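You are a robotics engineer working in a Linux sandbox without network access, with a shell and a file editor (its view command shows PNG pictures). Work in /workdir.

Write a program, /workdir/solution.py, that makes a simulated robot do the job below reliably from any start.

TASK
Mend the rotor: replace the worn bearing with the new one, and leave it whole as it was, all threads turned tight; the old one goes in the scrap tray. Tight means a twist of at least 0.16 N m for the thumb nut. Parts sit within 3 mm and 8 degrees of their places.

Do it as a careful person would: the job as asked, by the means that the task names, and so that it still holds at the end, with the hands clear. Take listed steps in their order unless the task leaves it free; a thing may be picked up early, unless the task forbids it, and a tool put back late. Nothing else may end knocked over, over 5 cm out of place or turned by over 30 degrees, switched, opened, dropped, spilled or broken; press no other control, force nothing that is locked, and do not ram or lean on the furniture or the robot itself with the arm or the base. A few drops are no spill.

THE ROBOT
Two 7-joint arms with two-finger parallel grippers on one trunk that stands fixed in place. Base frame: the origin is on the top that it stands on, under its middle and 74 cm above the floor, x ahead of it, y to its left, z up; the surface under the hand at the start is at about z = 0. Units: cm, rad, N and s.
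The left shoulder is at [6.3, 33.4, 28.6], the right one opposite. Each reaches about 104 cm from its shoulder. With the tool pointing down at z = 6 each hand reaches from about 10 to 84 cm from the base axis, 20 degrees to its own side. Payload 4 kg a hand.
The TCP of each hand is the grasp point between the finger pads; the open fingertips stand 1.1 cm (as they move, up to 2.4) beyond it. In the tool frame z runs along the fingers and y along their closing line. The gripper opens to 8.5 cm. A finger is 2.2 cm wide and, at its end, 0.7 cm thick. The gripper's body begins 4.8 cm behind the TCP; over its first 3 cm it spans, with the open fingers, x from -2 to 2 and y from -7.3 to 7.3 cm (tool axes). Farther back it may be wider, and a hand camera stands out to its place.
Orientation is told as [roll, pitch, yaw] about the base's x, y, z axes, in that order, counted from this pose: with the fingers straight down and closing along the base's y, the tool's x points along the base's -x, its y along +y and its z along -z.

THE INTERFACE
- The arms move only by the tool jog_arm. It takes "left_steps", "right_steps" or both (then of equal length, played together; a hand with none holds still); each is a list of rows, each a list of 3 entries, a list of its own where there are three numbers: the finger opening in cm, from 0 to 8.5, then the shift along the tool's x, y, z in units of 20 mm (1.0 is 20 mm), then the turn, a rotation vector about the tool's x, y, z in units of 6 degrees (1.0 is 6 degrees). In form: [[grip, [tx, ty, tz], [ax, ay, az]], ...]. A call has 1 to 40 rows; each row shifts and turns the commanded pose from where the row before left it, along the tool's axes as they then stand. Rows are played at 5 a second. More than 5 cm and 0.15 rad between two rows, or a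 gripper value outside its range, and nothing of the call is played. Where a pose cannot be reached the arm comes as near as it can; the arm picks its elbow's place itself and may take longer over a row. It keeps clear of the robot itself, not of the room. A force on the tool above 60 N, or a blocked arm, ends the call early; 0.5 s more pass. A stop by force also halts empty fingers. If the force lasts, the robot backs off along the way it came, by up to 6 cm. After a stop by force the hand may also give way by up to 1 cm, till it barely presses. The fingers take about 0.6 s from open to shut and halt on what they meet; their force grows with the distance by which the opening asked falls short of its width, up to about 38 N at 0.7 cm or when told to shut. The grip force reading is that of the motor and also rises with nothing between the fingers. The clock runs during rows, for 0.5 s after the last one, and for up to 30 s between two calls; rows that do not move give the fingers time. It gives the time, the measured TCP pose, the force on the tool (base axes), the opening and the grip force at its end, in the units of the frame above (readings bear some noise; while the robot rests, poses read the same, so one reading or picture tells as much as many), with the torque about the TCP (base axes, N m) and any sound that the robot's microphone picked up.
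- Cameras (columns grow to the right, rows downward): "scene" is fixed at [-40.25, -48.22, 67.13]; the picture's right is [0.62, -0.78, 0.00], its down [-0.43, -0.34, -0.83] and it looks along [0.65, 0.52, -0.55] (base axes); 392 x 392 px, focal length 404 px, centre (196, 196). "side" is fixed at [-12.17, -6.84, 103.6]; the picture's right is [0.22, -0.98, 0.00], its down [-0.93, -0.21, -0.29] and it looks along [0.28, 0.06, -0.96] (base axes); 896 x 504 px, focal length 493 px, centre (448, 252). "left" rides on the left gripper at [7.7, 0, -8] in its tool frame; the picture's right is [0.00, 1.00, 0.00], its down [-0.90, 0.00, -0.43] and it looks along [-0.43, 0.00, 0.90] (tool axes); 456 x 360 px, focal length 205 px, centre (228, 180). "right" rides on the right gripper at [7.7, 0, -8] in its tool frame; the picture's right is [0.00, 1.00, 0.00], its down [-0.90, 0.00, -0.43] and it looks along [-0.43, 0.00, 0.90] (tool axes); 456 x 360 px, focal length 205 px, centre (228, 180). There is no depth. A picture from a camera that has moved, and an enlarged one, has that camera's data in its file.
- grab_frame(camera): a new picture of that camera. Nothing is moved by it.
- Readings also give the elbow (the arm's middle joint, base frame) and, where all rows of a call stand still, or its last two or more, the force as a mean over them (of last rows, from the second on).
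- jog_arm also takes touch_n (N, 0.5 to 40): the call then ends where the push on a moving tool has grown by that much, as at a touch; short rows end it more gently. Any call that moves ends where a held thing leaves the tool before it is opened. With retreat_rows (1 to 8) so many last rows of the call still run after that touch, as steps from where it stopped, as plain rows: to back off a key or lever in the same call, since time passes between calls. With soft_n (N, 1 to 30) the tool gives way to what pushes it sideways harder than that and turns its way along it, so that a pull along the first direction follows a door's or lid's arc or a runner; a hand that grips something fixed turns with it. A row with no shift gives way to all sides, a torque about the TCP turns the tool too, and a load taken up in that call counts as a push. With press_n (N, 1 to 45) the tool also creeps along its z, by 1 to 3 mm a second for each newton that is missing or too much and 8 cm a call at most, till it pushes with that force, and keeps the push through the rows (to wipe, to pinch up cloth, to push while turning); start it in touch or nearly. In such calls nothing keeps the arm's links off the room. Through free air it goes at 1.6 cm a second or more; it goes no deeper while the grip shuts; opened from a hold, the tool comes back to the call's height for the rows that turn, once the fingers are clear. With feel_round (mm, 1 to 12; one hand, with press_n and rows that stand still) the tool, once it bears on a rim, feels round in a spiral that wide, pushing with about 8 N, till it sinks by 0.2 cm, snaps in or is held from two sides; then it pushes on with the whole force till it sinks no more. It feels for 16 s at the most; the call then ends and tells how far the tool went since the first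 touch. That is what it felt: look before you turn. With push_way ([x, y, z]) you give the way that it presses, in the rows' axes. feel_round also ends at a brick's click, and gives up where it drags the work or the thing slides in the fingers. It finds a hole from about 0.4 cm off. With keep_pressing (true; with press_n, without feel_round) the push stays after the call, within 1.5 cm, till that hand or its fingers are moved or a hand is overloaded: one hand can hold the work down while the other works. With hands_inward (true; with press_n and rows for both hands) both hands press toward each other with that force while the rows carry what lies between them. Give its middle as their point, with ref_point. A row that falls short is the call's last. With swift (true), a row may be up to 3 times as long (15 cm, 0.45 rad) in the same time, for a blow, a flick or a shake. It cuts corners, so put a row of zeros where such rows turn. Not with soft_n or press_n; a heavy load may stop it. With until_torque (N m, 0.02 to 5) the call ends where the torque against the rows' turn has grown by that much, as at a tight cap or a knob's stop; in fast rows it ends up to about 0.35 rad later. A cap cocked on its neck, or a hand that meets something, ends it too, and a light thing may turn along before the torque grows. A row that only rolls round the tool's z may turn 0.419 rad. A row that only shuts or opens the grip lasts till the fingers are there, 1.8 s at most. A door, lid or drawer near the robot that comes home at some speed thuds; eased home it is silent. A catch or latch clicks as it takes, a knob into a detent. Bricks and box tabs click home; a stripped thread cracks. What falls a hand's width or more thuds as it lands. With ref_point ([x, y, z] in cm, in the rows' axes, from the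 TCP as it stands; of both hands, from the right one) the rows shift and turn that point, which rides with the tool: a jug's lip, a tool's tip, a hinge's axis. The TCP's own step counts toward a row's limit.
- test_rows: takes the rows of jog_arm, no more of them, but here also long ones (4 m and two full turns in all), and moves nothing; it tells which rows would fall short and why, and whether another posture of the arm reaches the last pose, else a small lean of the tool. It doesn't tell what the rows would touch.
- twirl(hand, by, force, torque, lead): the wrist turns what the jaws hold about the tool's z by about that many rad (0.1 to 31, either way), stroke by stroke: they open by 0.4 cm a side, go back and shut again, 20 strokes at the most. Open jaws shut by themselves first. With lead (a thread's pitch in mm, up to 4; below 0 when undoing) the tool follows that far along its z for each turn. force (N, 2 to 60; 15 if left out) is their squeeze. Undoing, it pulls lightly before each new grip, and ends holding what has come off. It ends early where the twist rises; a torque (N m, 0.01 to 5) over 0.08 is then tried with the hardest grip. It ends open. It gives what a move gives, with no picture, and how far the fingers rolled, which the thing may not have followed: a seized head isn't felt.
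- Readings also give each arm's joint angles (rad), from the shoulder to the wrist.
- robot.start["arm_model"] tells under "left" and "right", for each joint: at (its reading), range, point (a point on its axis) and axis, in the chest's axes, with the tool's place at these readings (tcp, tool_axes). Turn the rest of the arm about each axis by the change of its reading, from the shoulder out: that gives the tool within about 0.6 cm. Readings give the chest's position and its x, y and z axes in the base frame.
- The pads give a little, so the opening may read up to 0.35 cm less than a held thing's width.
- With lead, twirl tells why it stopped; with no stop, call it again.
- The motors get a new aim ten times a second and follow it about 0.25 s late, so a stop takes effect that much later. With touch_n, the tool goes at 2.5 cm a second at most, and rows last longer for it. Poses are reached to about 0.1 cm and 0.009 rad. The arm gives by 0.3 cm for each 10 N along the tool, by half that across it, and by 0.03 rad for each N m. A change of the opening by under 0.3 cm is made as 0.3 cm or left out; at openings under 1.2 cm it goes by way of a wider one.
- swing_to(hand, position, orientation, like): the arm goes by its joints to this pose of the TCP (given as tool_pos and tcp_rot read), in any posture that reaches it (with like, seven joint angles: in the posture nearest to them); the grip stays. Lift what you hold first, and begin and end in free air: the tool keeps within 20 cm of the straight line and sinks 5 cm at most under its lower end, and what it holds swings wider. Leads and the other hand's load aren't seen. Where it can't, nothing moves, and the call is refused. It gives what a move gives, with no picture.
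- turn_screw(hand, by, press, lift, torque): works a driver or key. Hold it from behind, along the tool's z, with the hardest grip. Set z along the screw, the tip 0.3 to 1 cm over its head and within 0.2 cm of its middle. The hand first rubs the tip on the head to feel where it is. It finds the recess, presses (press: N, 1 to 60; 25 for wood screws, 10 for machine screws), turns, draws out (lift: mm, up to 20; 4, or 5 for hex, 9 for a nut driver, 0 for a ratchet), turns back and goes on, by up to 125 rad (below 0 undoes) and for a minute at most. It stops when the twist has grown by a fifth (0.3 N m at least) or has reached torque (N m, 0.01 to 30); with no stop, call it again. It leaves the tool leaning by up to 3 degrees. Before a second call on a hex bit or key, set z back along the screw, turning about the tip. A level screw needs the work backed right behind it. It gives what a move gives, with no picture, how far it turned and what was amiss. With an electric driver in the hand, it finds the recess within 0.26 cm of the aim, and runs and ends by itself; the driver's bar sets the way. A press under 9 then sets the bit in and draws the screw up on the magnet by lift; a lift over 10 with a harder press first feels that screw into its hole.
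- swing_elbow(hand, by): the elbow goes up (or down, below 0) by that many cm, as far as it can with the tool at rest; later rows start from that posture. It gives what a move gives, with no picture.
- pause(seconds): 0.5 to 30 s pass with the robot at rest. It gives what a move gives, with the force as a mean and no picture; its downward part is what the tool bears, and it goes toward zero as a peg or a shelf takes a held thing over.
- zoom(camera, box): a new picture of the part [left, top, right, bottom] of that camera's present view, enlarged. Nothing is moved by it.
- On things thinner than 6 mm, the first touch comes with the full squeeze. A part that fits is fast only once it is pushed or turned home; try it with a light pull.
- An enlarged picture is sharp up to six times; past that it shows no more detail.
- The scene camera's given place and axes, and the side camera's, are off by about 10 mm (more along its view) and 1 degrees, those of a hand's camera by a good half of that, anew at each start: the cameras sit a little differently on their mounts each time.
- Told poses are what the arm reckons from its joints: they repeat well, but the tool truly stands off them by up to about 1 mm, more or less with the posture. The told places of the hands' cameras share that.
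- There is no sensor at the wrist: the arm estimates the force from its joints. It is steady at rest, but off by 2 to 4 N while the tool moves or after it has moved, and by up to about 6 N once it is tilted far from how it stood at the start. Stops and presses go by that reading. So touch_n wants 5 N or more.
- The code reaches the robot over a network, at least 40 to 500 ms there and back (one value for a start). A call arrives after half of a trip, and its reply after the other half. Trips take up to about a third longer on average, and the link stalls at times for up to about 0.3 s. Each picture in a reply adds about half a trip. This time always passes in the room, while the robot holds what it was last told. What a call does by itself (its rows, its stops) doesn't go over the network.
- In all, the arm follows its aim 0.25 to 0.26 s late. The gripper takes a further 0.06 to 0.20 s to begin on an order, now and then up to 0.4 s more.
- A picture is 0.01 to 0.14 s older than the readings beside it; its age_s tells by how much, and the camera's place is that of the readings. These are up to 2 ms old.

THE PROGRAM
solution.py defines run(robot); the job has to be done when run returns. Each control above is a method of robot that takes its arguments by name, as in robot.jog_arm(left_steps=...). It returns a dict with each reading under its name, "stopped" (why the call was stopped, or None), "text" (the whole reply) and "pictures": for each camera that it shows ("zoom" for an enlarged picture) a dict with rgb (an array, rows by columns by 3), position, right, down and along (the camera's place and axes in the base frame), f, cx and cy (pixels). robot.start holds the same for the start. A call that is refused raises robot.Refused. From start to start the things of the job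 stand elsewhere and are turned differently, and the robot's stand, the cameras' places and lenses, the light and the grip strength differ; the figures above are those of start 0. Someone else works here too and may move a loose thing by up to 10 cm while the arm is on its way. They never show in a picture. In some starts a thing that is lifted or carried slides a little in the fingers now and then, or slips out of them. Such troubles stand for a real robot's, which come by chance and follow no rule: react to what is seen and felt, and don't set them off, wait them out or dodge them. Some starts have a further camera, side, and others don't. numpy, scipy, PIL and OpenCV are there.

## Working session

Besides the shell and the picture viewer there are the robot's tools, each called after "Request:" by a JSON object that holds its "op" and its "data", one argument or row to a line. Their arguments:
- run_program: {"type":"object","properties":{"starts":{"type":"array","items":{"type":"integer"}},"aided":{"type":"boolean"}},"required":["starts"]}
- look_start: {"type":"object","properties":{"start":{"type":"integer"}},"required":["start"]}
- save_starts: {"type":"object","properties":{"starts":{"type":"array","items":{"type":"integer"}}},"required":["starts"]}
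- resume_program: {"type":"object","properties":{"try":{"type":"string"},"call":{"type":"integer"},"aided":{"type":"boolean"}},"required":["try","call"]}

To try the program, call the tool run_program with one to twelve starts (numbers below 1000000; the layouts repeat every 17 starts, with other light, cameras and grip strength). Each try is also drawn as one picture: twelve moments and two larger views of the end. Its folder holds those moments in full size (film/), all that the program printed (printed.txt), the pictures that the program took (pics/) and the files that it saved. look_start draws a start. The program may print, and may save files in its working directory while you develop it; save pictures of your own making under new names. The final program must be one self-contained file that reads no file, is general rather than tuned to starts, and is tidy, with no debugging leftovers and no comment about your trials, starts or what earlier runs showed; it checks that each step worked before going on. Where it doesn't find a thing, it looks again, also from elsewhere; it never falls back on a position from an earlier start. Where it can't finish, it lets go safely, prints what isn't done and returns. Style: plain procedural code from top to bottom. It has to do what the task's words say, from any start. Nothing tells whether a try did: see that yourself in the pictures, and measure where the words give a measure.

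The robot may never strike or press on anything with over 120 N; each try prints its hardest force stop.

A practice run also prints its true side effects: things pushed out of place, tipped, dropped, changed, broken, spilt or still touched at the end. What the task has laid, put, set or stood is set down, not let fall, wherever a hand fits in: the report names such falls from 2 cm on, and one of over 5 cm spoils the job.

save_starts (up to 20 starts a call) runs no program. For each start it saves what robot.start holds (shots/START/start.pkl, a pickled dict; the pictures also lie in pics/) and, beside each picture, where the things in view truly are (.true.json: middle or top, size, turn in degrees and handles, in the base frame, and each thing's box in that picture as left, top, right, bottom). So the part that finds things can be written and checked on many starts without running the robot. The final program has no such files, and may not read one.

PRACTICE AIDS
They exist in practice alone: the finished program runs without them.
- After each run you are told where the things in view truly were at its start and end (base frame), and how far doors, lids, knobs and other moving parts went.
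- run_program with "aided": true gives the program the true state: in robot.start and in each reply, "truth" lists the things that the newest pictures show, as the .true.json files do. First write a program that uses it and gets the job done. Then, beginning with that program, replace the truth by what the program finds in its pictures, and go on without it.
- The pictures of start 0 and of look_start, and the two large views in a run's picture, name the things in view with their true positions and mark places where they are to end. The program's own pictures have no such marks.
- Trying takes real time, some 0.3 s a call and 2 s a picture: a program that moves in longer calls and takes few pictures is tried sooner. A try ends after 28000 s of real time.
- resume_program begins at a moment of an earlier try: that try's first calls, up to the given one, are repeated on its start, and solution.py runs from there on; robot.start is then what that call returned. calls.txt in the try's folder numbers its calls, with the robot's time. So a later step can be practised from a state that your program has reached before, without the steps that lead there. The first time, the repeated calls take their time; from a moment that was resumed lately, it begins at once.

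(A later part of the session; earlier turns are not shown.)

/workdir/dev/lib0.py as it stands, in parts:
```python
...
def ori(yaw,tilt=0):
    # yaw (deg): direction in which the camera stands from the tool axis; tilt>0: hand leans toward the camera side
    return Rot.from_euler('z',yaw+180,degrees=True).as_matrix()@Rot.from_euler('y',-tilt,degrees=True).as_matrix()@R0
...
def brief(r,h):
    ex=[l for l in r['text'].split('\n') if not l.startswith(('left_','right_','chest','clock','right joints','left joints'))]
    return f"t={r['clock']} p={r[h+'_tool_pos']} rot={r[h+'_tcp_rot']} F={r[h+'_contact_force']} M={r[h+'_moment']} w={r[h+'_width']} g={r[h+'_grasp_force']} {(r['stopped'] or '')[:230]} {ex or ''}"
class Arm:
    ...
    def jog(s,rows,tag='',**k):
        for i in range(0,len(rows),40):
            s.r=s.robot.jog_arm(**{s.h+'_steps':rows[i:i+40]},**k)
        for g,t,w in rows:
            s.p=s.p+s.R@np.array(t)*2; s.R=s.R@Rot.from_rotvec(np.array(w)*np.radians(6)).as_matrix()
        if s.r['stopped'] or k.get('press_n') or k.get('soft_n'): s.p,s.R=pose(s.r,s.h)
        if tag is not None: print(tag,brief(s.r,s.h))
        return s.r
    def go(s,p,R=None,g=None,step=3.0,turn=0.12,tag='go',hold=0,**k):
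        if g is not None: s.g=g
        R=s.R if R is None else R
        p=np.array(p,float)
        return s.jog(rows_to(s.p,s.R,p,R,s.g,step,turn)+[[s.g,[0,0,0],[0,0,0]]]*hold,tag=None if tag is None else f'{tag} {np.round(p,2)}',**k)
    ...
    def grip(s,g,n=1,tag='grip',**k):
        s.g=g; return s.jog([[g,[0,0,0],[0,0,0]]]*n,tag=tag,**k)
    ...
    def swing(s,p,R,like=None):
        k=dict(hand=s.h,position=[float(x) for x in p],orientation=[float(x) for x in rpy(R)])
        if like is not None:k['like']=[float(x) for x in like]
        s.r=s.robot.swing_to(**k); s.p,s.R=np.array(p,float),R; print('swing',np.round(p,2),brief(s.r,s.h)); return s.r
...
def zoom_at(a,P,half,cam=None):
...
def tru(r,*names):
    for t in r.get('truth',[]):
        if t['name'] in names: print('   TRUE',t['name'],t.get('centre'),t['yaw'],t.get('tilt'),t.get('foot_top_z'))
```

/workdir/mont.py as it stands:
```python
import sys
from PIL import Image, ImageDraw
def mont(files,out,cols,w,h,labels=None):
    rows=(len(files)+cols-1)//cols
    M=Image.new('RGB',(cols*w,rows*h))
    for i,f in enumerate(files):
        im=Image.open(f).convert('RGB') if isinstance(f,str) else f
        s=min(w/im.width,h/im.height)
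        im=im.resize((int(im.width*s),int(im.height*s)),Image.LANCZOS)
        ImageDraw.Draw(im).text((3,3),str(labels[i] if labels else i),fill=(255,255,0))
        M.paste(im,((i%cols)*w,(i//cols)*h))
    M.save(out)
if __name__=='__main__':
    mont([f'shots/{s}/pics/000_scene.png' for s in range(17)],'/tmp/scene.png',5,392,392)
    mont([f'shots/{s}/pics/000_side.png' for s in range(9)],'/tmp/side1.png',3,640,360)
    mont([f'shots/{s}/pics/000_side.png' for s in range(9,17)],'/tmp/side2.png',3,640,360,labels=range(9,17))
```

View /tmp/a.png

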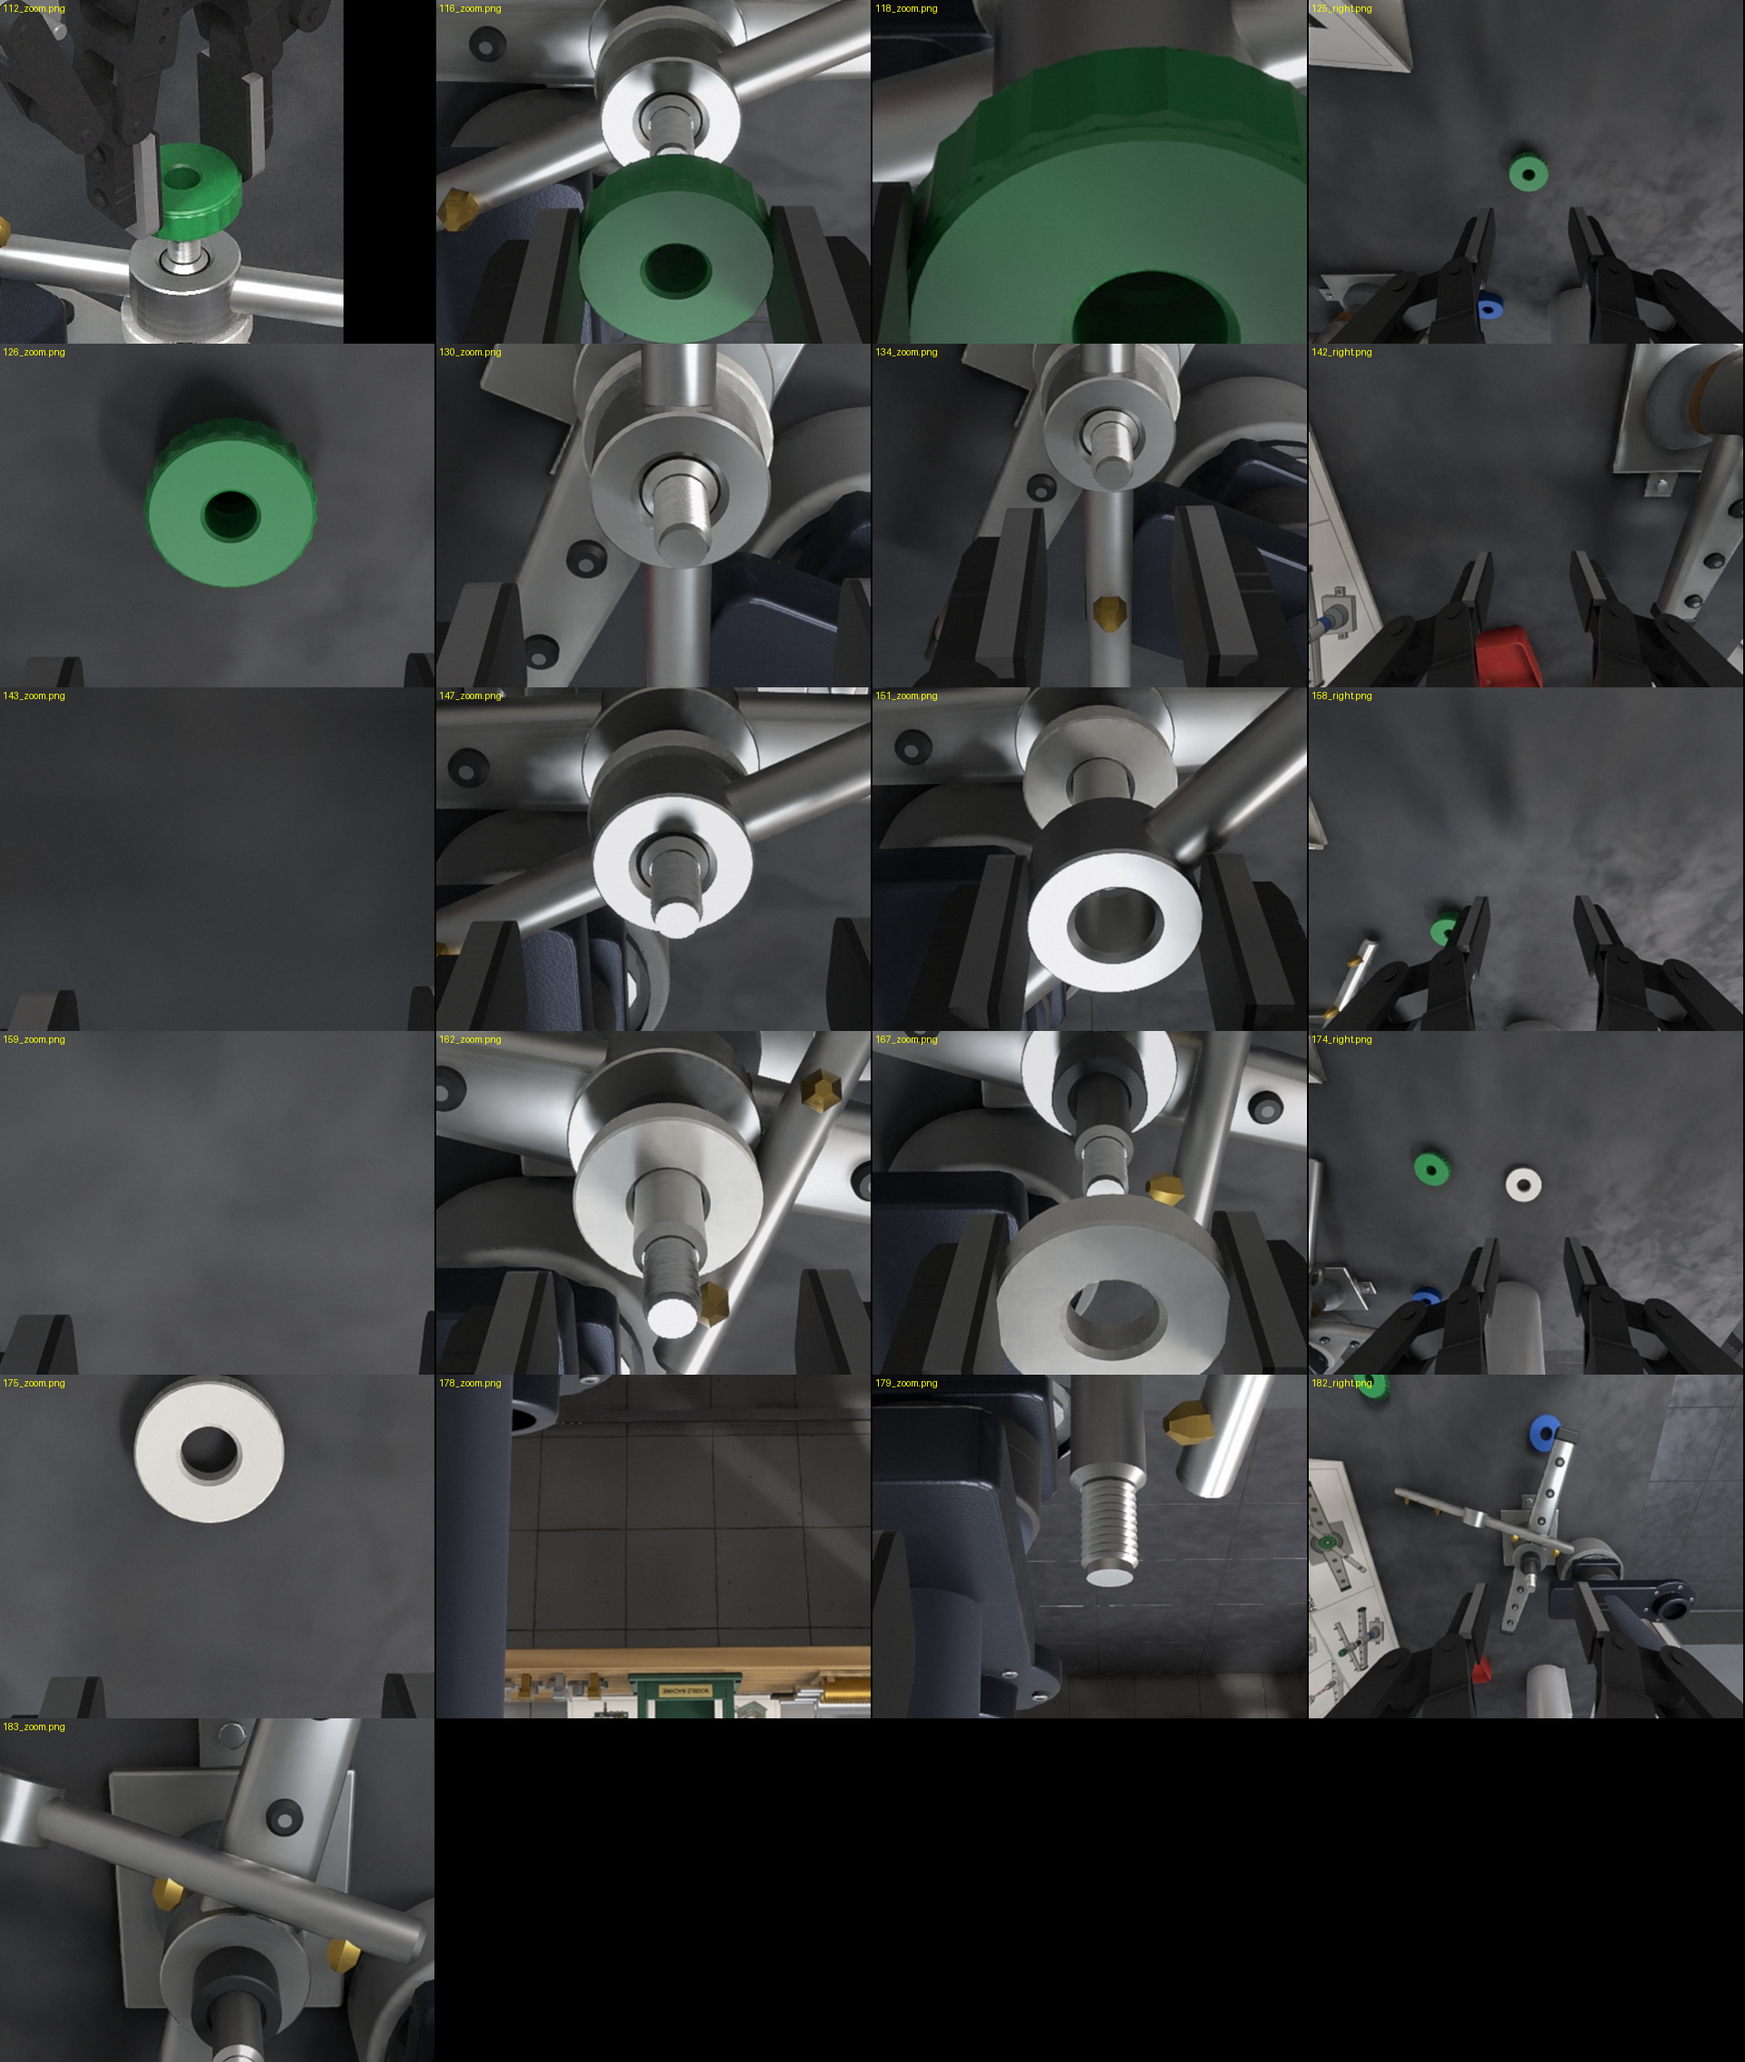

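```bash
cd /workdir; python3 - <<'E'
s=open('dev/lib0.py').read()
s=s.replace("if s.r['stopped'] or k.get('press_n')","if s.r['stopped'] or 'out of reach' in s.r['text'] or k.get('press_n')")
open('dev/lib0.py','w').write(s)
E
cat > solution.py <<'E'
import sys,time; sys.path.insert(0,'/workdir/dev')
from lib0 import *
def run(robot):
    t0=time.time(); print('began',t0)
    a=Arm(robot,'right')
    a.swing([24,-14,36],ori(0))
    a.grip(5.0)
    zoom_at(a,a.p+[2,0,9],14,'scene'); zoom_at(a,a.p+[2,0,9],14,'side')
    a.go([24,-14,36],ori(90),turn=0.4)
    zoom_at(a,a.p+[0,2,9],14,'scene'); zoom_at(a,a.p+[0,2,9],14,'side')
    a.go([12,-4,24],ori(0),g=0,step=4,turn=0.14)
    a.go([4.8,0,18],ori(0),step=3)
    a.go([4.8,0,14.2],step=2)
    a.go([4.8,0,11.9],step=0.2,touch_n=5)
    zoom_at(a,[4.8,0,11],7,'scene'); zoom_at(a,[4.8,0,11],7,'side')
    a.go([4.8,0,20],step=3)
    print('real',time.time()-t0, time.time())
E
```

```text
(no output)
```

Request:
{"op": "run_program", "data": {
  "starts": [13,9,6,3]
}}

```text
start 13: the program ran to its end; ended at 23 s after 14 calls; force stops 0; side effects: none; picture: runs/007_start13/film.png
truly, at the start (base frame, cm): new bearing middle [22.0, -21.3, 0.6], turned 120.0 degrees; wash arm middle [9.8, 0.0, 6.0], turned -90.0 degrees; spacer middle [9.8, 0.0, 8.3], turned -90.0 degrees; slide ring middle [9.8, 0.0, 9.7], turned -90.0 degrees; rinse arm middle [9.8, 0.0, 11.3], turned -65.0 degrees; thumb nut middle [9.8, 0.0, 13.1], turned -90.0 degrees; scrap tray top [28.7, 26.5, 0.4], turned -66.0 degrees; leaflet middle [50.5, -7.4, 13.3], turned -89.0 degrees; scrap tray middle [28.7, 26.5, 1.3], turned -66.0 degrees
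truly, at the end (base frame, cm): new bearing middle [22.0, -21.3, 0.6], turned 120.0 degrees; wash arm middle [9.8, 0.0, 6.0], turned -90.0 degrees; spacer middle [9.8, 0.0, 8.3], turned -90.0 degrees; slide ring middle [9.8, 0.0, 9.7], turned -90.0 degrees; rinse arm middle [9.8, 0.0, 11.3], turned -65.0 degrees; thumb nut middle [9.8, 0.0, 13.1], turned -90.0 degrees; worn bearing middle [9.8, 0.0, 4.1], turned -90.0 degrees; scrap tray top [28.7, 26.5, 0.4], turned -66.0 degrees; scrap tray middle [28.7, 26.5, 1.3], turned -66.0 degrees; leaflet middle [50.5, -7.4, 13.3], turned -89.0 degrees
began 1798473593.093749
swing [ 24 -14  36] t=8.0 p=[23.98, -13.98, 35.99] rot=[-0.002, 0.0, -3.14] F=[-0.5, -0.6, 1.1] M=[0.18, -0.03, -0.07] w=8.53 g=0.1  
grip t=9.3 p=[23.98, -13.98, 35.99] rot=[-0.002, 0.0, -3.14] F=[-0.4, -0.6, 1.1] M=[0.18, -0.02, -0.08] w=4.99 g=0.0  
go [ 24. -14.  36.] t=11.9 p=[24.08, -14.04, 36.03] rot=[0.003, -0.001, -1.569] F=[0.0, -0.2, 0.4] M=[0.07, 0.01, -0.16] w=4.99 g=0.0  
go [12. -4. 24.] t=15.4 p=[12.02, -3.98, 23.97] rot=[0.005, 0.003, 3.14] F=[-0.4, -1.2, 0.6] M=[0.0, -0.09, 0.06] w=0.0 g=32.1  
go [ 4.8  0.  18. ] t=16.9 p=[4.81, 0.0, 17.94] rot=[0.005, 0.002, -3.142] F=[-0.2, -0.2, -0.3] M=[0.09, -0.03, -0.02] w=0.0 g=32.4  
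go [ 4.8  0.  14.2] t=18.0 p=[4.81, -0.02, 14.17] rot=[0.004, -0.001, 3.14] F=[-1.0, -0.3, -0.3] M=[0.14, -0.14, -0.1] w=0.0 g=32.1  
go [ 4.8  0.  11.9] t=21.0 p=[4.78, -0.03, 11.94] rot=[0.002, 0.0, 3.14] F=[-0.8, -1.2, 0.4] M=[0.14, -0.24, 0.0] w=0.0 g=32.5  
go [ 4.8  0.  20. ] t=22.7 p=[4.75, -0.01, 20.03] rot=[0.0, 0.0, 3.142] F=[-0.1, -0.8, -0.1] M=[0.07, 0.13, -0.15] w=0.0 g=32.5  
real 47.383206367492676 1798473640.4769564

start 9: the program ran to its end; ended at 21 s after 14 calls; force stops 0; side effects: none; picture: runs/007_start9/film.png
truly, at the start (base frame, cm): new bearing middle [11.2, -11.4, 0.6], turned -117.0 degrees; wash arm middle [15.2, 0.0, 6.0], turned 90.0 degrees; slide ring middle [15.2, 0.0, 9.7], turned 90.0 degrees; rinse arm middle [15.2, 0.0, 11.3], turned 115.0 degrees; thumb nut middle [15.2, 0.0, 13.1], turned 90.0 degrees; scrap tray top [0.4, -15.9, 0.4], turned 83.0 degrees
truly, at the end (base frame, cm): new bearing middle [11.2, -11.4, 0.6], turned -117.0 degrees; wash arm middle [15.2, 0.0, 6.0], turned 90.0 degrees; slide ring middle [15.2, 0.0, 9.7], turned 90.0 degrees; rinse arm middle [15.2, 0.0, 11.3], turned 115.0 degrees; thumb nut middle [15.2, 0.0, 13.1], turned 90.0 degrees; scrap tray top [0.4, -15.9, 0.4], turned 83.0 degrees; leaflet middle [-17.2, 1.2, 13.3], turned 89.0 degrees; scrap tray middle [0.4, -15.9, 1.3], turned 83.0 degrees
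began 1798473593.1289418
swing [ 24 -14  36] t=5.3 p=[24.01, -13.96, 36.01] rot=[0.002, 0.002, -3.136] F=[1.4, -0.1, 1.0] M=[-0.07, 0.1, -0.07] w=8.53 g=0.0  
grip t=6.8 p=[24.03, -13.96, 36.01] rot=[0.0, 0.002, -3.138] F=[1.4, -0.2, 1.0] M=[-0.07, 0.1, -0.07] w=4.99 g=0.1  
go [ 24. -14.  36.] t=9.5 p=[24.02, -13.99, 35.96] rot=[0.0, 0.002, -1.565] F=[0.8, -0.9, 0.7] M=[0.14, -0.07, -0.18] w=4.99 g=0.0  
go [12. -4. 24.] t=13.2 p=[12.02, -3.98, 23.97] rot=[0.004, 0.0, -3.14] F=[0.7, 0.6, 0.5] M=[-0.01, -0.01, -0.2] w=0.0 g=29.0  
go [ 4.8  0.  18. ] t=14.7 p=[4.79, 0.02, 17.99] rot=[0.004, 0.0, -3.137] F=[0.0, 0.1, 1.2] M=[-0.08, -0.09, -0.13] w=0.0 g=29.4  
go [ 4.8  0.  14.2] t=15.8 p=[4.85, -0.01, 14.18] rot=[0.004, -0.002, -3.137] F=[0.3, 0.7, 0.8] M=[-0.18, -0.14, -0.05] w=0.0 g=28.2  
go [ 4.8  0.  11.9] t=18.9 p=[4.8, -0.04, 11.87] rot=[0.004, -0.002, -3.138] F=[0.9, 0.9, 0.7] M=[-0.06, 0.06, -0.22] w=0.0 g=28.9  
go [ 4.8  0.  20. ] t=20.9 p=[4.79, 0.03, 20.1] rot=[-0.002, -0.003, -3.136] F=[0.3, -0.2, 0.3] M=[-0.09, -0.08, -0.4] w=0.0 g=28.6  
real 44.59724020957947 1798473637.7261832

start 6: the program ran to its end; ended at 26 s after 14 calls; force stops 0; side effects: none; picture: runs/007_start6/film.png
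truly, at the start (base frame, cm): new bearing middle [-0.2, 9.5, 0.6], turned -90.0 degrees; wash arm middle [15.2, 10.0, 6.0], turned 90.0 degrees; slide ring middle [15.2, 10.0, 9.7], turned 90.0 degrees; rinse arm middle [15.2, 10.0, 11.3], turned 115.0 degrees; thumb nut middle [15.2, 10.0, 13.1], turned 90.0 degrees; scrap tray top [4.2, -15.8, 0.4], turned 101.0 degrees
truly, at the end (base frame, cm): new bearing middle [-0.2, 9.5, 0.6], turned -90.0 degrees; wash arm middle [15.2, 10.0, 6.0], turned 90.0 degrees; spacer middle [15.2, 10.0, 8.3], turned 90.0 degrees; slide ring middle [15.2, 10.0, 9.7], turned 90.0 degrees; rinse arm middle [15.2, 10.0, 11.3], turned 115.0 degrees; thumb nut middle [15.2, 10.0, 13.1], turned 90.0 degrees; scrap tray top [4.2, -15.8, 0.4], turned 101.0 degrees; scrap tray middle [4.2, -15.8, 1.3], turned 101.0 degrees; leaflet middle [-22.6, -2.6, 13.3], turned 78.0 degrees
began 1798473593.0924022
swing [ 24 -14  36] t=7.7 p=[23.98, -14.03, 36.04] rot=[0.0, 0.002, 3.14] F=[0.3, 0.0, -0.6] M=[0.19, 0.26, 0.16] w=8.51 g=0.1  
grip t=9.0 p=[23.98, -14.03, 36.03] rot=[0.0, 0.002, 3.14] F=[0.2, -0.1, -0.6] M=[0.21, 0.23, 0.16] w=5.02 g=0.0  
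go [ 24. -14.  36.] t=12.2 p=[23.98, -13.95, 35.92] rot=[0.0, 0.001, -1.566] F=[0.4, -0.1, -1.8] M=[0.19, 0.06, 0.08] w=5.02 g=0.0  
go [12. -4. 24.] t=16.8 p=[11.99, -4.02, 23.91] rot=[0.002, -0.002, 3.138] F=[-0.7, 0.4, -0.5] M=[0.06, -0.22, -0.07] w=0.0 g=22.7  
go [ 4.8  0.  18. ] t=18.6 p=[4.78, -0.01, 17.97] rot=[0.002, -0.002, -3.14] F=[1.6, 0.2, 0.6] M=[0.04, 0.22, 0.06] w=0.0 g=22.2  
go [ 4.8  0.  14.2] t=19.9 p=[4.87, 0.0, 14.19] rot=[0.0, -0.002, 3.141] F=[0.1, 0.0, -0.1] M=[0.1, 0.18, -0.05] w=0.0 g=22.8  
go [ 4.8  0.  11.9] t=23.2 p=[4.79, 0.0, 11.95] rot=[0.0, -0.002, -3.141] F=[0.0, 0.6, -1.3] M=[-0.16, 0.14, 0.15] w=0.0 g=22.4  
go [ 4.8  0.  20. ] t=26.0 p=[4.78, -0.02, 20.05] rot=[-0.002, -0.004, -3.14] F=[-1.0, 1.2, -3.0] M=[0.03, -0.12, 0.07] w=0.0 g=22.8  
real 50.15637469291687 1798473643.2487783

start 3: the program ran to its end; ended at 20 s after 14 calls; force stops 0; side effects: none; picture: runs/007_start3/film.png
truly, at the start (base frame, cm): new bearing middle [33.1, -32.7, 0.6], turned -63.0 degrees; wash arm middle [10.5, -24.9, 6.0], turned -45.0 degrees; spacer middle [10.5, -24.9, 8.3], turned -45.0 degrees; slide ring middle [10.5, -24.9, 9.7], turned -45.0 degrees; rinse arm middle [10.5, -24.9, 11.3], turned -20.0 degrees; thumb nut middle [10.5, -24.9, 13.1], turned -45.0 degrees; worn bearing middle [10.5, -24.9, 4.1], turned -45.0 degrees; scrap tray top [16.9, -10.1, 0.4], turned 177.0 degrees; leaflet middle [43.7, -6.2, 13.3], turned -51.0 degrees; lid middle [74.5, -31.6, 10.6], turned -39.0 degrees
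truly, at the end (base frame, cm): new bearing middle [33.1, -32.7, 0.6], turned -63.0 degrees; wash arm middle [10.5, -24.9, 6.0], turned -45.0 degrees; spacer middle [10.5, -24.9, 8.3], turned -45.0 degrees; slide ring middle [10.5, -24.9, 9.7], turned -45.0 degrees; rinse arm middle [10.5, -24.9, 11.3], turned -20.0 degrees; thumb nut middle [10.5, -24.9, 13.1], turned -45.0 degrees; worn bearing middle [10.5, -24.9, 4.1], turned -45.0 degrees; scrap tray top [16.9, -10.1, 0.4], turned 177.0 degrees; scrap tray middle [16.9, -10.1, 1.3], turned 177.0 degrees; leaflet middle [43.7, -6.2, 13.3], turned -51.0 degrees; lid middle [74.5, -31.6, 10.6], turned -39.0 degrees
began 1798473593.4898489
swing [ 24 -14  36] t=5.4 p=[24.04, -13.98, 36.02] rot=[0.002, 0.002, -3.138] F=[-0.1, 0.6, -0.5] M=[-0.02, 0.0, -0.06] w=8.52 g=0.0  
grip t=6.7 p=[24.05, -13.99, 36.01] rot=[0.002, 0.002, -3.14] F=[-0.2, 0.5, -0.5] M=[-0.02, -0.02, -0.06] w=5.0 g=0.1  
go [ 24. -14.  36.] t=9.0 p=[23.99, -14.02, 35.97] rot=[0.0, 0.0, -1.567] F=[0.9, -0.3, -0.3] M=[0.18, -0.01, 0.0] w=5.0 g=0.1  
go [12. -4. 24.] t=12.5 p=[12.03, -3.96, 23.93] rot=[0.007, 0.002, 3.14] F=[0.8, 0.4, 0.3] M=[0.05, 0.29, 0.02] w=0.0 g=27.1  
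go [ 4.8  0.  18. ] t=14.1 p=[4.78, 0.0, 17.94] rot=[0.005, 0.002, -3.142] F=[0.4, 0.4, 0.9] M=[0.04, 0.17, 0.04] w=0.0 g=27.1  
go [ 4.8  0.  14.2] t=15.1 p=[4.85, -0.01, 14.2] rot=[0.005, 0.0, -3.142] F=[-0.4, -0.4, -0.3] M=[0.21, 0.14, -0.08] w=0.0 g=27.4  
go [ 4.8  0.  11.9] t=18.1 p=[4.81, 0.04, 11.92] rot=[0.005, 0.0, 3.142] F=[0.5, 0.3, 1.4] M=[0.06, 0.15, 0.02] w=0.0 g=27.6  
go [ 4.8  0.  20. ] t=19.9 p=[4.8, 0.01, 20.09] rot=[-0.002, -0.002, 3.141] F=[0.5, 1.2, 0.4] M=[0.03, 0.12, -0.09] w=0.0 g=27.2  
real 42.065078020095825 1798473635.5549285
```

```bash
cd /workdir; for d in runs/007* runs/008* runs/009* runs/010*; do echo $d; cat $d/printed.txt | cut -c1-220 | sed -n '1p;7,8p;10p'; done
```

```text
runs/007_start13
began 1798473593.093749
go [ 4.8  0.  14.2] t=18.0 p=[4.81, -0.02, 14.17] rot=[0.004, -0.001, 3.14] F=[-1.0, -0.3, -0.3] M=[0.14, -0.14, -0.1] w=0.0 g=32.1  
go [ 4.8  0.  11.9] t=21.0 p=[4.78, -0.03, 11.94] rot=[0.002, 0.0, 3.14] F=[-0.8, -1.2, 0.4] M=[0.14, -0.24, 0.0] w=0.0 g=32.5  
real 47.383206367492676 1798473640.4769564
runs/007_start3
began 1798473593.4898489
go [ 4.8  0.  14.2] t=15.1 p=[4.85, -0.01, 14.2] rot=[0.005, 0.0, -3.142] F=[-0.4, -0.4, -0.3] M=[0.21, 0.14, -0.08] w=0.0 g=27.4  
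go [ 4.8  0.  11.9] t=18.1 p=[4.81, 0.04, 11.92] rot=[0.005, 0.0, 3.142] F=[0.5, 0.3, 1.4] M=[0.06, 0.15, 0.02] w=0.0 g=27.6  
real 42.065078020095825 1798473635.5549285
runs/007_start6
began 1798473593.0924022
go [ 4.8  0.  14.2] t=19.9 p=[4.87, 0.0, 14.19] rot=[0.0, -0.002, 3.141] F=[0.1, 0.0, -0.1] M=[0.1, 0.18, -0.05] w=0.0 g=22.8  
go [ 4.8  0.  11.9] t=23.2 p=[4.79, 0.0, 11.95] rot=[0.0, -0.002, -3.141] F=[0.0, 0.6, -1.3] M=[-0.16, 0.14, 0.15] w=0.0 g=22.4  
real 50.15637469291687 1798473643.2487783
runs/007_start9
began 1798473593.1289418
go [ 4.8  0.  14.2] t=15.8 p=[4.85, -0.01, 14.18] rot=[0.004, -0.002, -3.137] F=[0.3, 0.7, 0.8] M=[-0.18, -0.14, -0.05] w=0.0 g=28.2  
go [ 4.8  0.  11.9] t=18.9 p=[4.8, -0.04, 11.87] rot=[0.004, -0.002, -3.138] F=[0.9, 0.9, 0.7] M=[-0.06, 0.06, -0.22] w=0.0 g=28.9  
real 44.59724020957947 1798473637.7261832
runs/008*
runs/009*
runs/010*cat: 'runs/008*/printed.txt': No such file or directory
cat: 'runs/009*/printed.txt': No such file or directory
cat: 'runs/010*/printed.txt': No such file or directory
```

```bash
cd /workdir; ls runs/007_start13/pics | tr '\n' ' '; cat > /tmp/t.py <<'E'
import sys,glob; sys.path.insert(0,'/workdir')
from mont import mont
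f=sorted(glob.glob('runs/007_start13/pics/*zoom.png'))
g=sorted(glob.glob('runs/007_start9/pics/*zoom.png'))
from PIL import Image
import numpy as np
ims=[Image.fromarray((255*(np.array(Image.open(x).convert('RGB'))/255.)**0.6).astype('uint8')) for x in [f[0],f[2],f[4],f[5],g[4],g[5]]]
mont(ims,'/tmp/a.png',3,620,620)
E
python3 /tmp/t.py
```

```text
000_left.json 000_left.png 000_right.json 000_right.png 000_scene.json 000_scene.png 000_side.json 000_side.png 004_zoom.json 004_zoom.png 005_zoom.json 005_zoom.png 007_zoom.json 007_zoom.png 008_zoom.json 008_zoom.png 015_zoom.json 015_zoom.png 016_zoom.json 016_zoom.png 
```

View /tmp/a.png

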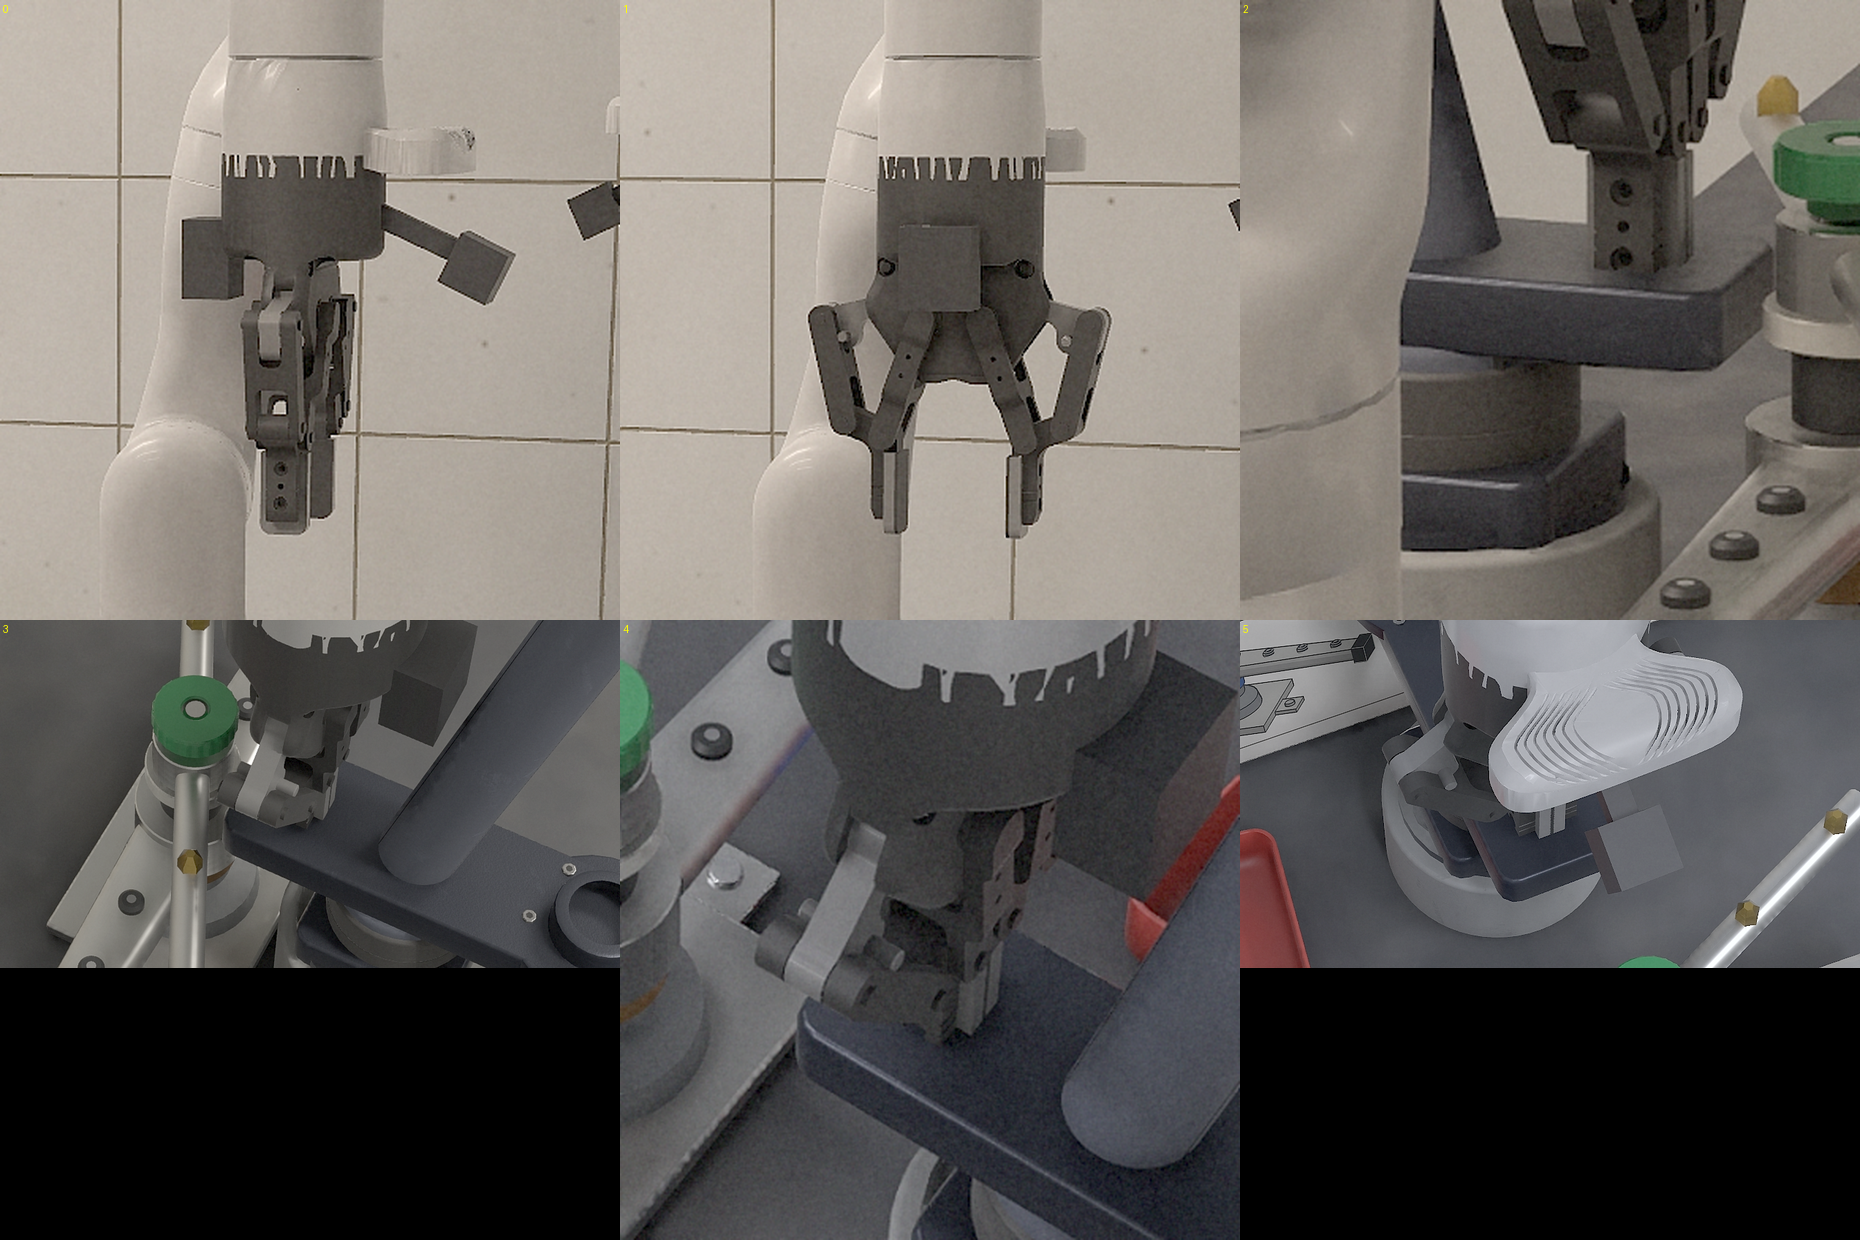

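```bash
cd /workdir; python3 - <<'E'
s=open('dev/lib0.py').read()
s=s.replace("        if tag is not None: print(tag,brief(s.r,s.h))","        if tag is not None or s.r['stopped'] or 'out of reach' in s.r['text']: print(tag,brief(s.r,s.h))")
s=s.replace("{(r['stopped'] or '')[:230]} {ex or ''}","{[e[:110] for e in ex] or ''}")
open('dev/lib0.py','w').write(s)
E
cat > solution.py <<'E'
import sys,time; sys.path.insert(0,'/workdir/dev')
from lib0 import *
S=np.array([9.81,-4.99,0])
def Z(z,p=S): return np.array([p[0],p[1],z],float)
def run(robot):
    t0=time.time()
    a=Arm(robot,'right'); a.g=2.5
    def look(P,h): zoom_at(a,P,h)
    def T(name):
        for t in a.r['truth']:
            if t['name']==name: return np.array(t['centre']),t['yaw']
    def at(C,R,off,**k): a.go(np.array(C)-R@np.array(off),R,**k)   # part centre C at tool offset off
    def trip(C,R,off,**k):
        a.go(Z(20,a.p),tag=None,step=4); P=np.array(C)-R@np.array(off); a.go(Z(20,P),R,step=4,turn=0.14,tag=None)
    def take(name,C,R,off,w,lift):
        print('--take',name); a.g=w+1.2
        trip(C,R,off); at(C+[0,0,max(3,lift if C[2]>3 else 0)],R,off,step=4,tag=None,hold=1); look(C,3.5)
        at(C,R,off,step=2,tag=None); a.grip(max(0,w-1.0))
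        at(C+[0,0,lift],R,off,step=1.5,hold=1,tag='lift'); tru(a.r,name); look(C+[0,0,lift],3.5)
    def put(name,C,R,off,w,hover):
        print('--put',name)
        trip(C,R,off); at(C+[0,0,hover],R,off,step=4,tag=None,hold=1); tru(a.r,name)
        if hover>2:
            look(C+[0,0,hover-0.5],3.5)
            at(C+[0,0,0.4],R,off,step=0.5,touch_n=8,tag='slide'); tru(a.r,name)
        at(C+[0,0,-0.3],R,off,step=0.12,touch_n=5,tag='touch')
        a.grip(w+1.2,tag=None); a.go(a.p+[0,0,max(hover,3)],tag=None); tru(a.r,name)
    a.go(Z(19),tag=None)
    nut=[0,0,2.55]; rinse=[0,0,2.0]; ring=[0,0,1.85]; spacer=[0,0,2.0]; blade=[3.8,0,1.5]; bear=[-0.45,0,2.03]
    put('thumb nut',Z(0.85,[30.5,-19]),ori(60),nut,3.4,0.6)
    take('rinse arm',Z(11.1),ori(115),rinse,3.4,4.6); put('rinse arm',Z(1.0,[24.5,0]),ori(90),rinse,3.4,0.6)
    take('slide ring',Z(9.7),ori(60),[0,0,1.95],4.0,5.4); put('slide ring',Z(0.4,[30.5,-11]),ori(60),[0,0,1.95],4.0,0.6)
    take('spacer',Z(8.3),ori(60),[0,0,2.25],2.7,7.4); put('spacer',Z(1.0,[30.5,-3]),ori(60),[0,0,2.25],2.7,0.6)
    take('wash arm',Z(6.0),ori(90),blade,3.4,10); put('wash arm',Z(1.3,[18.5,6]),ori(90),blade,3.4,0.6)
    take('worn bearing',Z(4.1),ori(180,-30),bear,4.2,11.2); put('worn bearing',Z(1.0,[24.9,25.9]),ori(90,-30),bear,4.2,0.6)
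    a.go([20,0,22],ori(150,-30),tag=None,step=4,turn=0.14)
    take('new bearing',Z(0.6,T('new bearing')[0]),ori(213,-30),bear,4.2,4); put('new bearing',Z(4.1),ori(180,-30),bear,4.2,11.2)
    c,y=T('wash arm'); take('wash arm',Z(1.3,c),ori(y+180),blade,3.4,4); put('wash arm',Z(6.0),ori(90),blade,3.4,10)
    take('spacer',Z(1.0,T('spacer')[0]),ori(60),[0,0,2.25],2.7,4); put('spacer',Z(8.3),ori(60),[0,0,2.25],2.7,7.4)
    take('slide ring',Z(0.4,T('slide ring')[0]),ori(60),[0,0,1.95],4.0,4); put('slide ring',Z(9.7),ori(60),[0,0,1.95],4.0,5.4)
    c,y=T('rinse arm'); take('rinse arm',Z(1.0,c),ori(y+180),rinse,3.4,4); put('rinse arm',Z(11.1),ori(115),rinse,3.4,4.6)
    off=[0,0,2.3]
    take('thumb nut',Z(0.85,T('thumb nut')[0]),ori(60),off,3.4,4)
    trip(Z(16),ori(160),off); at(Z(15.3),ori(160),off,hold=1); look(Z(14.5),3.5)
    at(Z(13.4),ori(160),off,step=0.15,touch_n=5,tag='touch'); tru(a.r,'thumb nut')
    for i in range(11):
        if i: a.grip(2.4,tag=None)
        a.go(a.p+[0,0,-0.06-(0.1 if i==0 else 0)],ori(40),turn=0.3,until_torque=0.25,tag=f'turn {i}a')
        if a.r['stopped']: break
        a.go(a.p+[0,0,-0.05],ori(-80),turn=0.3,until_torque=0.25,tag=f'turn {i}b'); tru(a.r,'thumb nut')
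        if a.r['stopped']: break
        a.grip(4.4,tag=None); a.go(a.p,ori(40),turn=0.4,tag=None); a.go(a.p,ori(160),turn=0.4,tag=None)
    print(a.r['text']); tru(a.r,'thumb nut')
    for i in range(8):
        a.jog([[a.g,[0,0,0],[0,0,0.5]]]*2+[[a.g,[0,0,0],[0,0,0]]]*2,tag='more 6deg'); tru(a.r,'thumb nut')
    a.grip(4.4); a.go(a.p+[0,0,5]); look(Z(13.9),3)
    print('real',time.time()-t0)
E
```

```text
(no output)
```

Request:
{"op": "resume_program", "data": {
  "try": "005_start0",
  "call": 85,
  "aided": true
}}

```text
start 0: the program ran to its end; ended at 615 s after 232 calls; force stops 0; side effects: none; picture: runs/008_start0/film.png
truly, at the start (base frame, cm): new bearing middle [7.6, -20.1, 0.6], turned -156.0 degrees; wash arm middle [9.8, -5.0, 6.0], turned -90.0 degrees; spacer middle [9.8, -5.0, 8.3], turned -90.0 degrees; slide ring middle [9.8, -5.0, 9.7], turned -90.0 degrees; rinse arm middle [9.8, -5.0, 11.3], turned -65.0 degrees; thumb nut middle [9.8, -5.0, 13.1], turned -90.0 degrees; worn bearing middle [9.8, -5.0, 4.1], turned -90.0 degrees; scrap tray top [24.9, 25.9, 0.4], turned -76.0 degrees; leaflet middle [47.8, 3.0, 13.3], turned -95.0 degrees; lid middle [50.3, -55.0, 10.6], turned -84.0 degrees; soda crystals tub middle [50.3, -55.0, 5.4], turned -84.0 degrees
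truly, at the end (base frame, cm): new bearing middle [9.9, -5.0, 4.1], turned 171.0 degrees; wash arm middle [9.9, -5.0, 6.0], turned -90.0 degrees; spacer middle [9.8, -4.9, 8.3], turned -90.0 degrees; slide ring middle [9.8, -5.1, 9.7], turned -90.0 degrees; rinse arm middle [9.8, -5.1, 11.3], turned -65.0 degrees; thumb nut middle [9.8, -5.0, 13.2], turned 96.0 degrees; worn bearing middle [24.7, 25.8, 1.0], turned 180.0 degrees; scrap tray top [24.8, 25.9, 0.4], turned -76.0 degrees; leaflet middle [47.8, 3.0, 13.3], turned -95.0 degrees; scrap tray middle [24.8, 25.9, 1.3], turned -76.0 degrees
.07]
left_width: 8.52
left_grasp_force: 0.1
left_joint angles: [0.588, 0.145, -0.056, 1.342, 0.009, 1.655, 2.499]
left_elbow: [11.29, 30.09, 70.21]
right_tool_pos: [9.82, -4.98, 15.74]
right_tcp_rot: [-0.005, -0.003, -3.011]
right_contact_force: [0.7, 1.8, 1.4]
right_moment: [-0.11, 0.0, 0.23]
right_width: 3.32
right_grasp_force: 37.0
right_joint angles: [1.78, 0.171, 0.408, 2.25, -0.11, 0.733, -1.164]
right_elbow: [5.0, -25.71, 70.01]
right joints allow a turn about the tool's z of: [2.967, -5.934]
chest position: [0.0, 0.01, 28.58]
chest axes: [[1.0, 0.0, 0.0], [0.0, 1.0, 0.0], [0.0, 0.0, 1.0]]
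stopped in row 3 (right hand): the torque grew by the amount asked; the commanded pose is now the measured one
   TRUE thumb nut [9.8, -5.0, 13.2] 144.0 0 [12.3, 14.0]
more 6deg t=599.4 p=[9.82, -4.98, 15.74] rot=[-0.005, -0.005, -3.115] F=[1.9, 0.0, 0.5] M=[0.1, 0.23, 0.07] w=3.32 g=37.4 
   TRUE thumb nut [9.8, -5.0, 13.2] 138.0 0 [12.3, 14.0]
more 6deg t=601.1 p=[9.82, -4.98, 15.74] rot=[-0.005, -0.005, 3.061] F=[0.3, 1.8, -0.4] M=[-0.33, 0.12, 0.19] w=3.32 g=37.6 
   TRUE thumb nut [9.8, -5.0, 13.2] 132.0 0 [12.3, 14.0]
more 6deg t=602.8 p=[9.82, -4.98, 15.73] rot=[-0.005, -0.005, 2.957] F=[0.7, 0.5, 0.7] M=[-0.08, 0.2, 0.02] w=3.32 g=37.5 
   TRUE thumb nut [9.8, -5.0, 13.2] 126.0 0 [12.3, 14.0]
more 6deg t=604.5 p=[9.82, -4.98, 15.73] rot=[-0.005, -0.005, 2.859] F=[1.7, 0.4, 0.0] M=[-0.11, 0.34, 0.19] w=3.32 g=36.9 
   TRUE thumb nut [9.8, -5.0, 13.2] 121.0 0 [12.3, 14.0]
more 6deg t=606.2 p=[9.82, -4.98, 15.73] rot=[-0.005, -0.005, 2.752] F=[1.6, 0.0, -0.2] M=[0.02, 0.28, 0.33] w=3.32 g=37.3 
   TRUE thumb nut [9.8, -5.0, 13.2] 114.0 0 [12.3, 14.0]
more 6deg t=607.9 p=[9.82, -4.99, 15.73] rot=[-0.003, -0.009, 2.642] F=[0.6, 0.8, 0.5] M=[-0.04, 0.24, 0.07] w=3.32 g=36.9 
   TRUE thumb nut [9.8, -5.0, 13.2] 108.0 0 [12.3, 14.0]
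more 6deg t=609.5 p=[9.83, -4.99, 15.72] rot=[-0.003, -0.009, 2.541] F=[0.3, -0.3, 0.1] M=[0.22, -0.25, 0.17] w=3.32 g=37.1 
   TRUE thumb nut [9.8, -5.0, 13.2] 102.0 0 [12.3, 14.0]
more 6deg t=611.3 p=[9.82, -4.99, 15.72] rot=[-0.004, -0.009, 2.433] F=[-0.5, -0.6, 0.5] M=[-0.09, 0.07, 0.23] w=3.28 g=37.0 
   TRUE thumb nut [9.8, -5.0, 13.2] 96.0 0 [12.3, 14.0]
grip t=612.6 p=[9.83, -4.98, 15.72] rot=[0.005, -0.01, 2.433] F=[-0.7, -0.5, -0.1] M=[-0.06, -0.08, 0.24] w=4.4 g=0.0 
go [ 9.82 -4.98 20.74] t=613.8 p=[9.86, -5.01, 20.81] rot=[0.003, -0.012, 2.433] F=[0.0, -0.1, -0.4] M=[-0.05, 0.02, -0.02] w=4.4 g=0.0 
real 945.3440251350403
```

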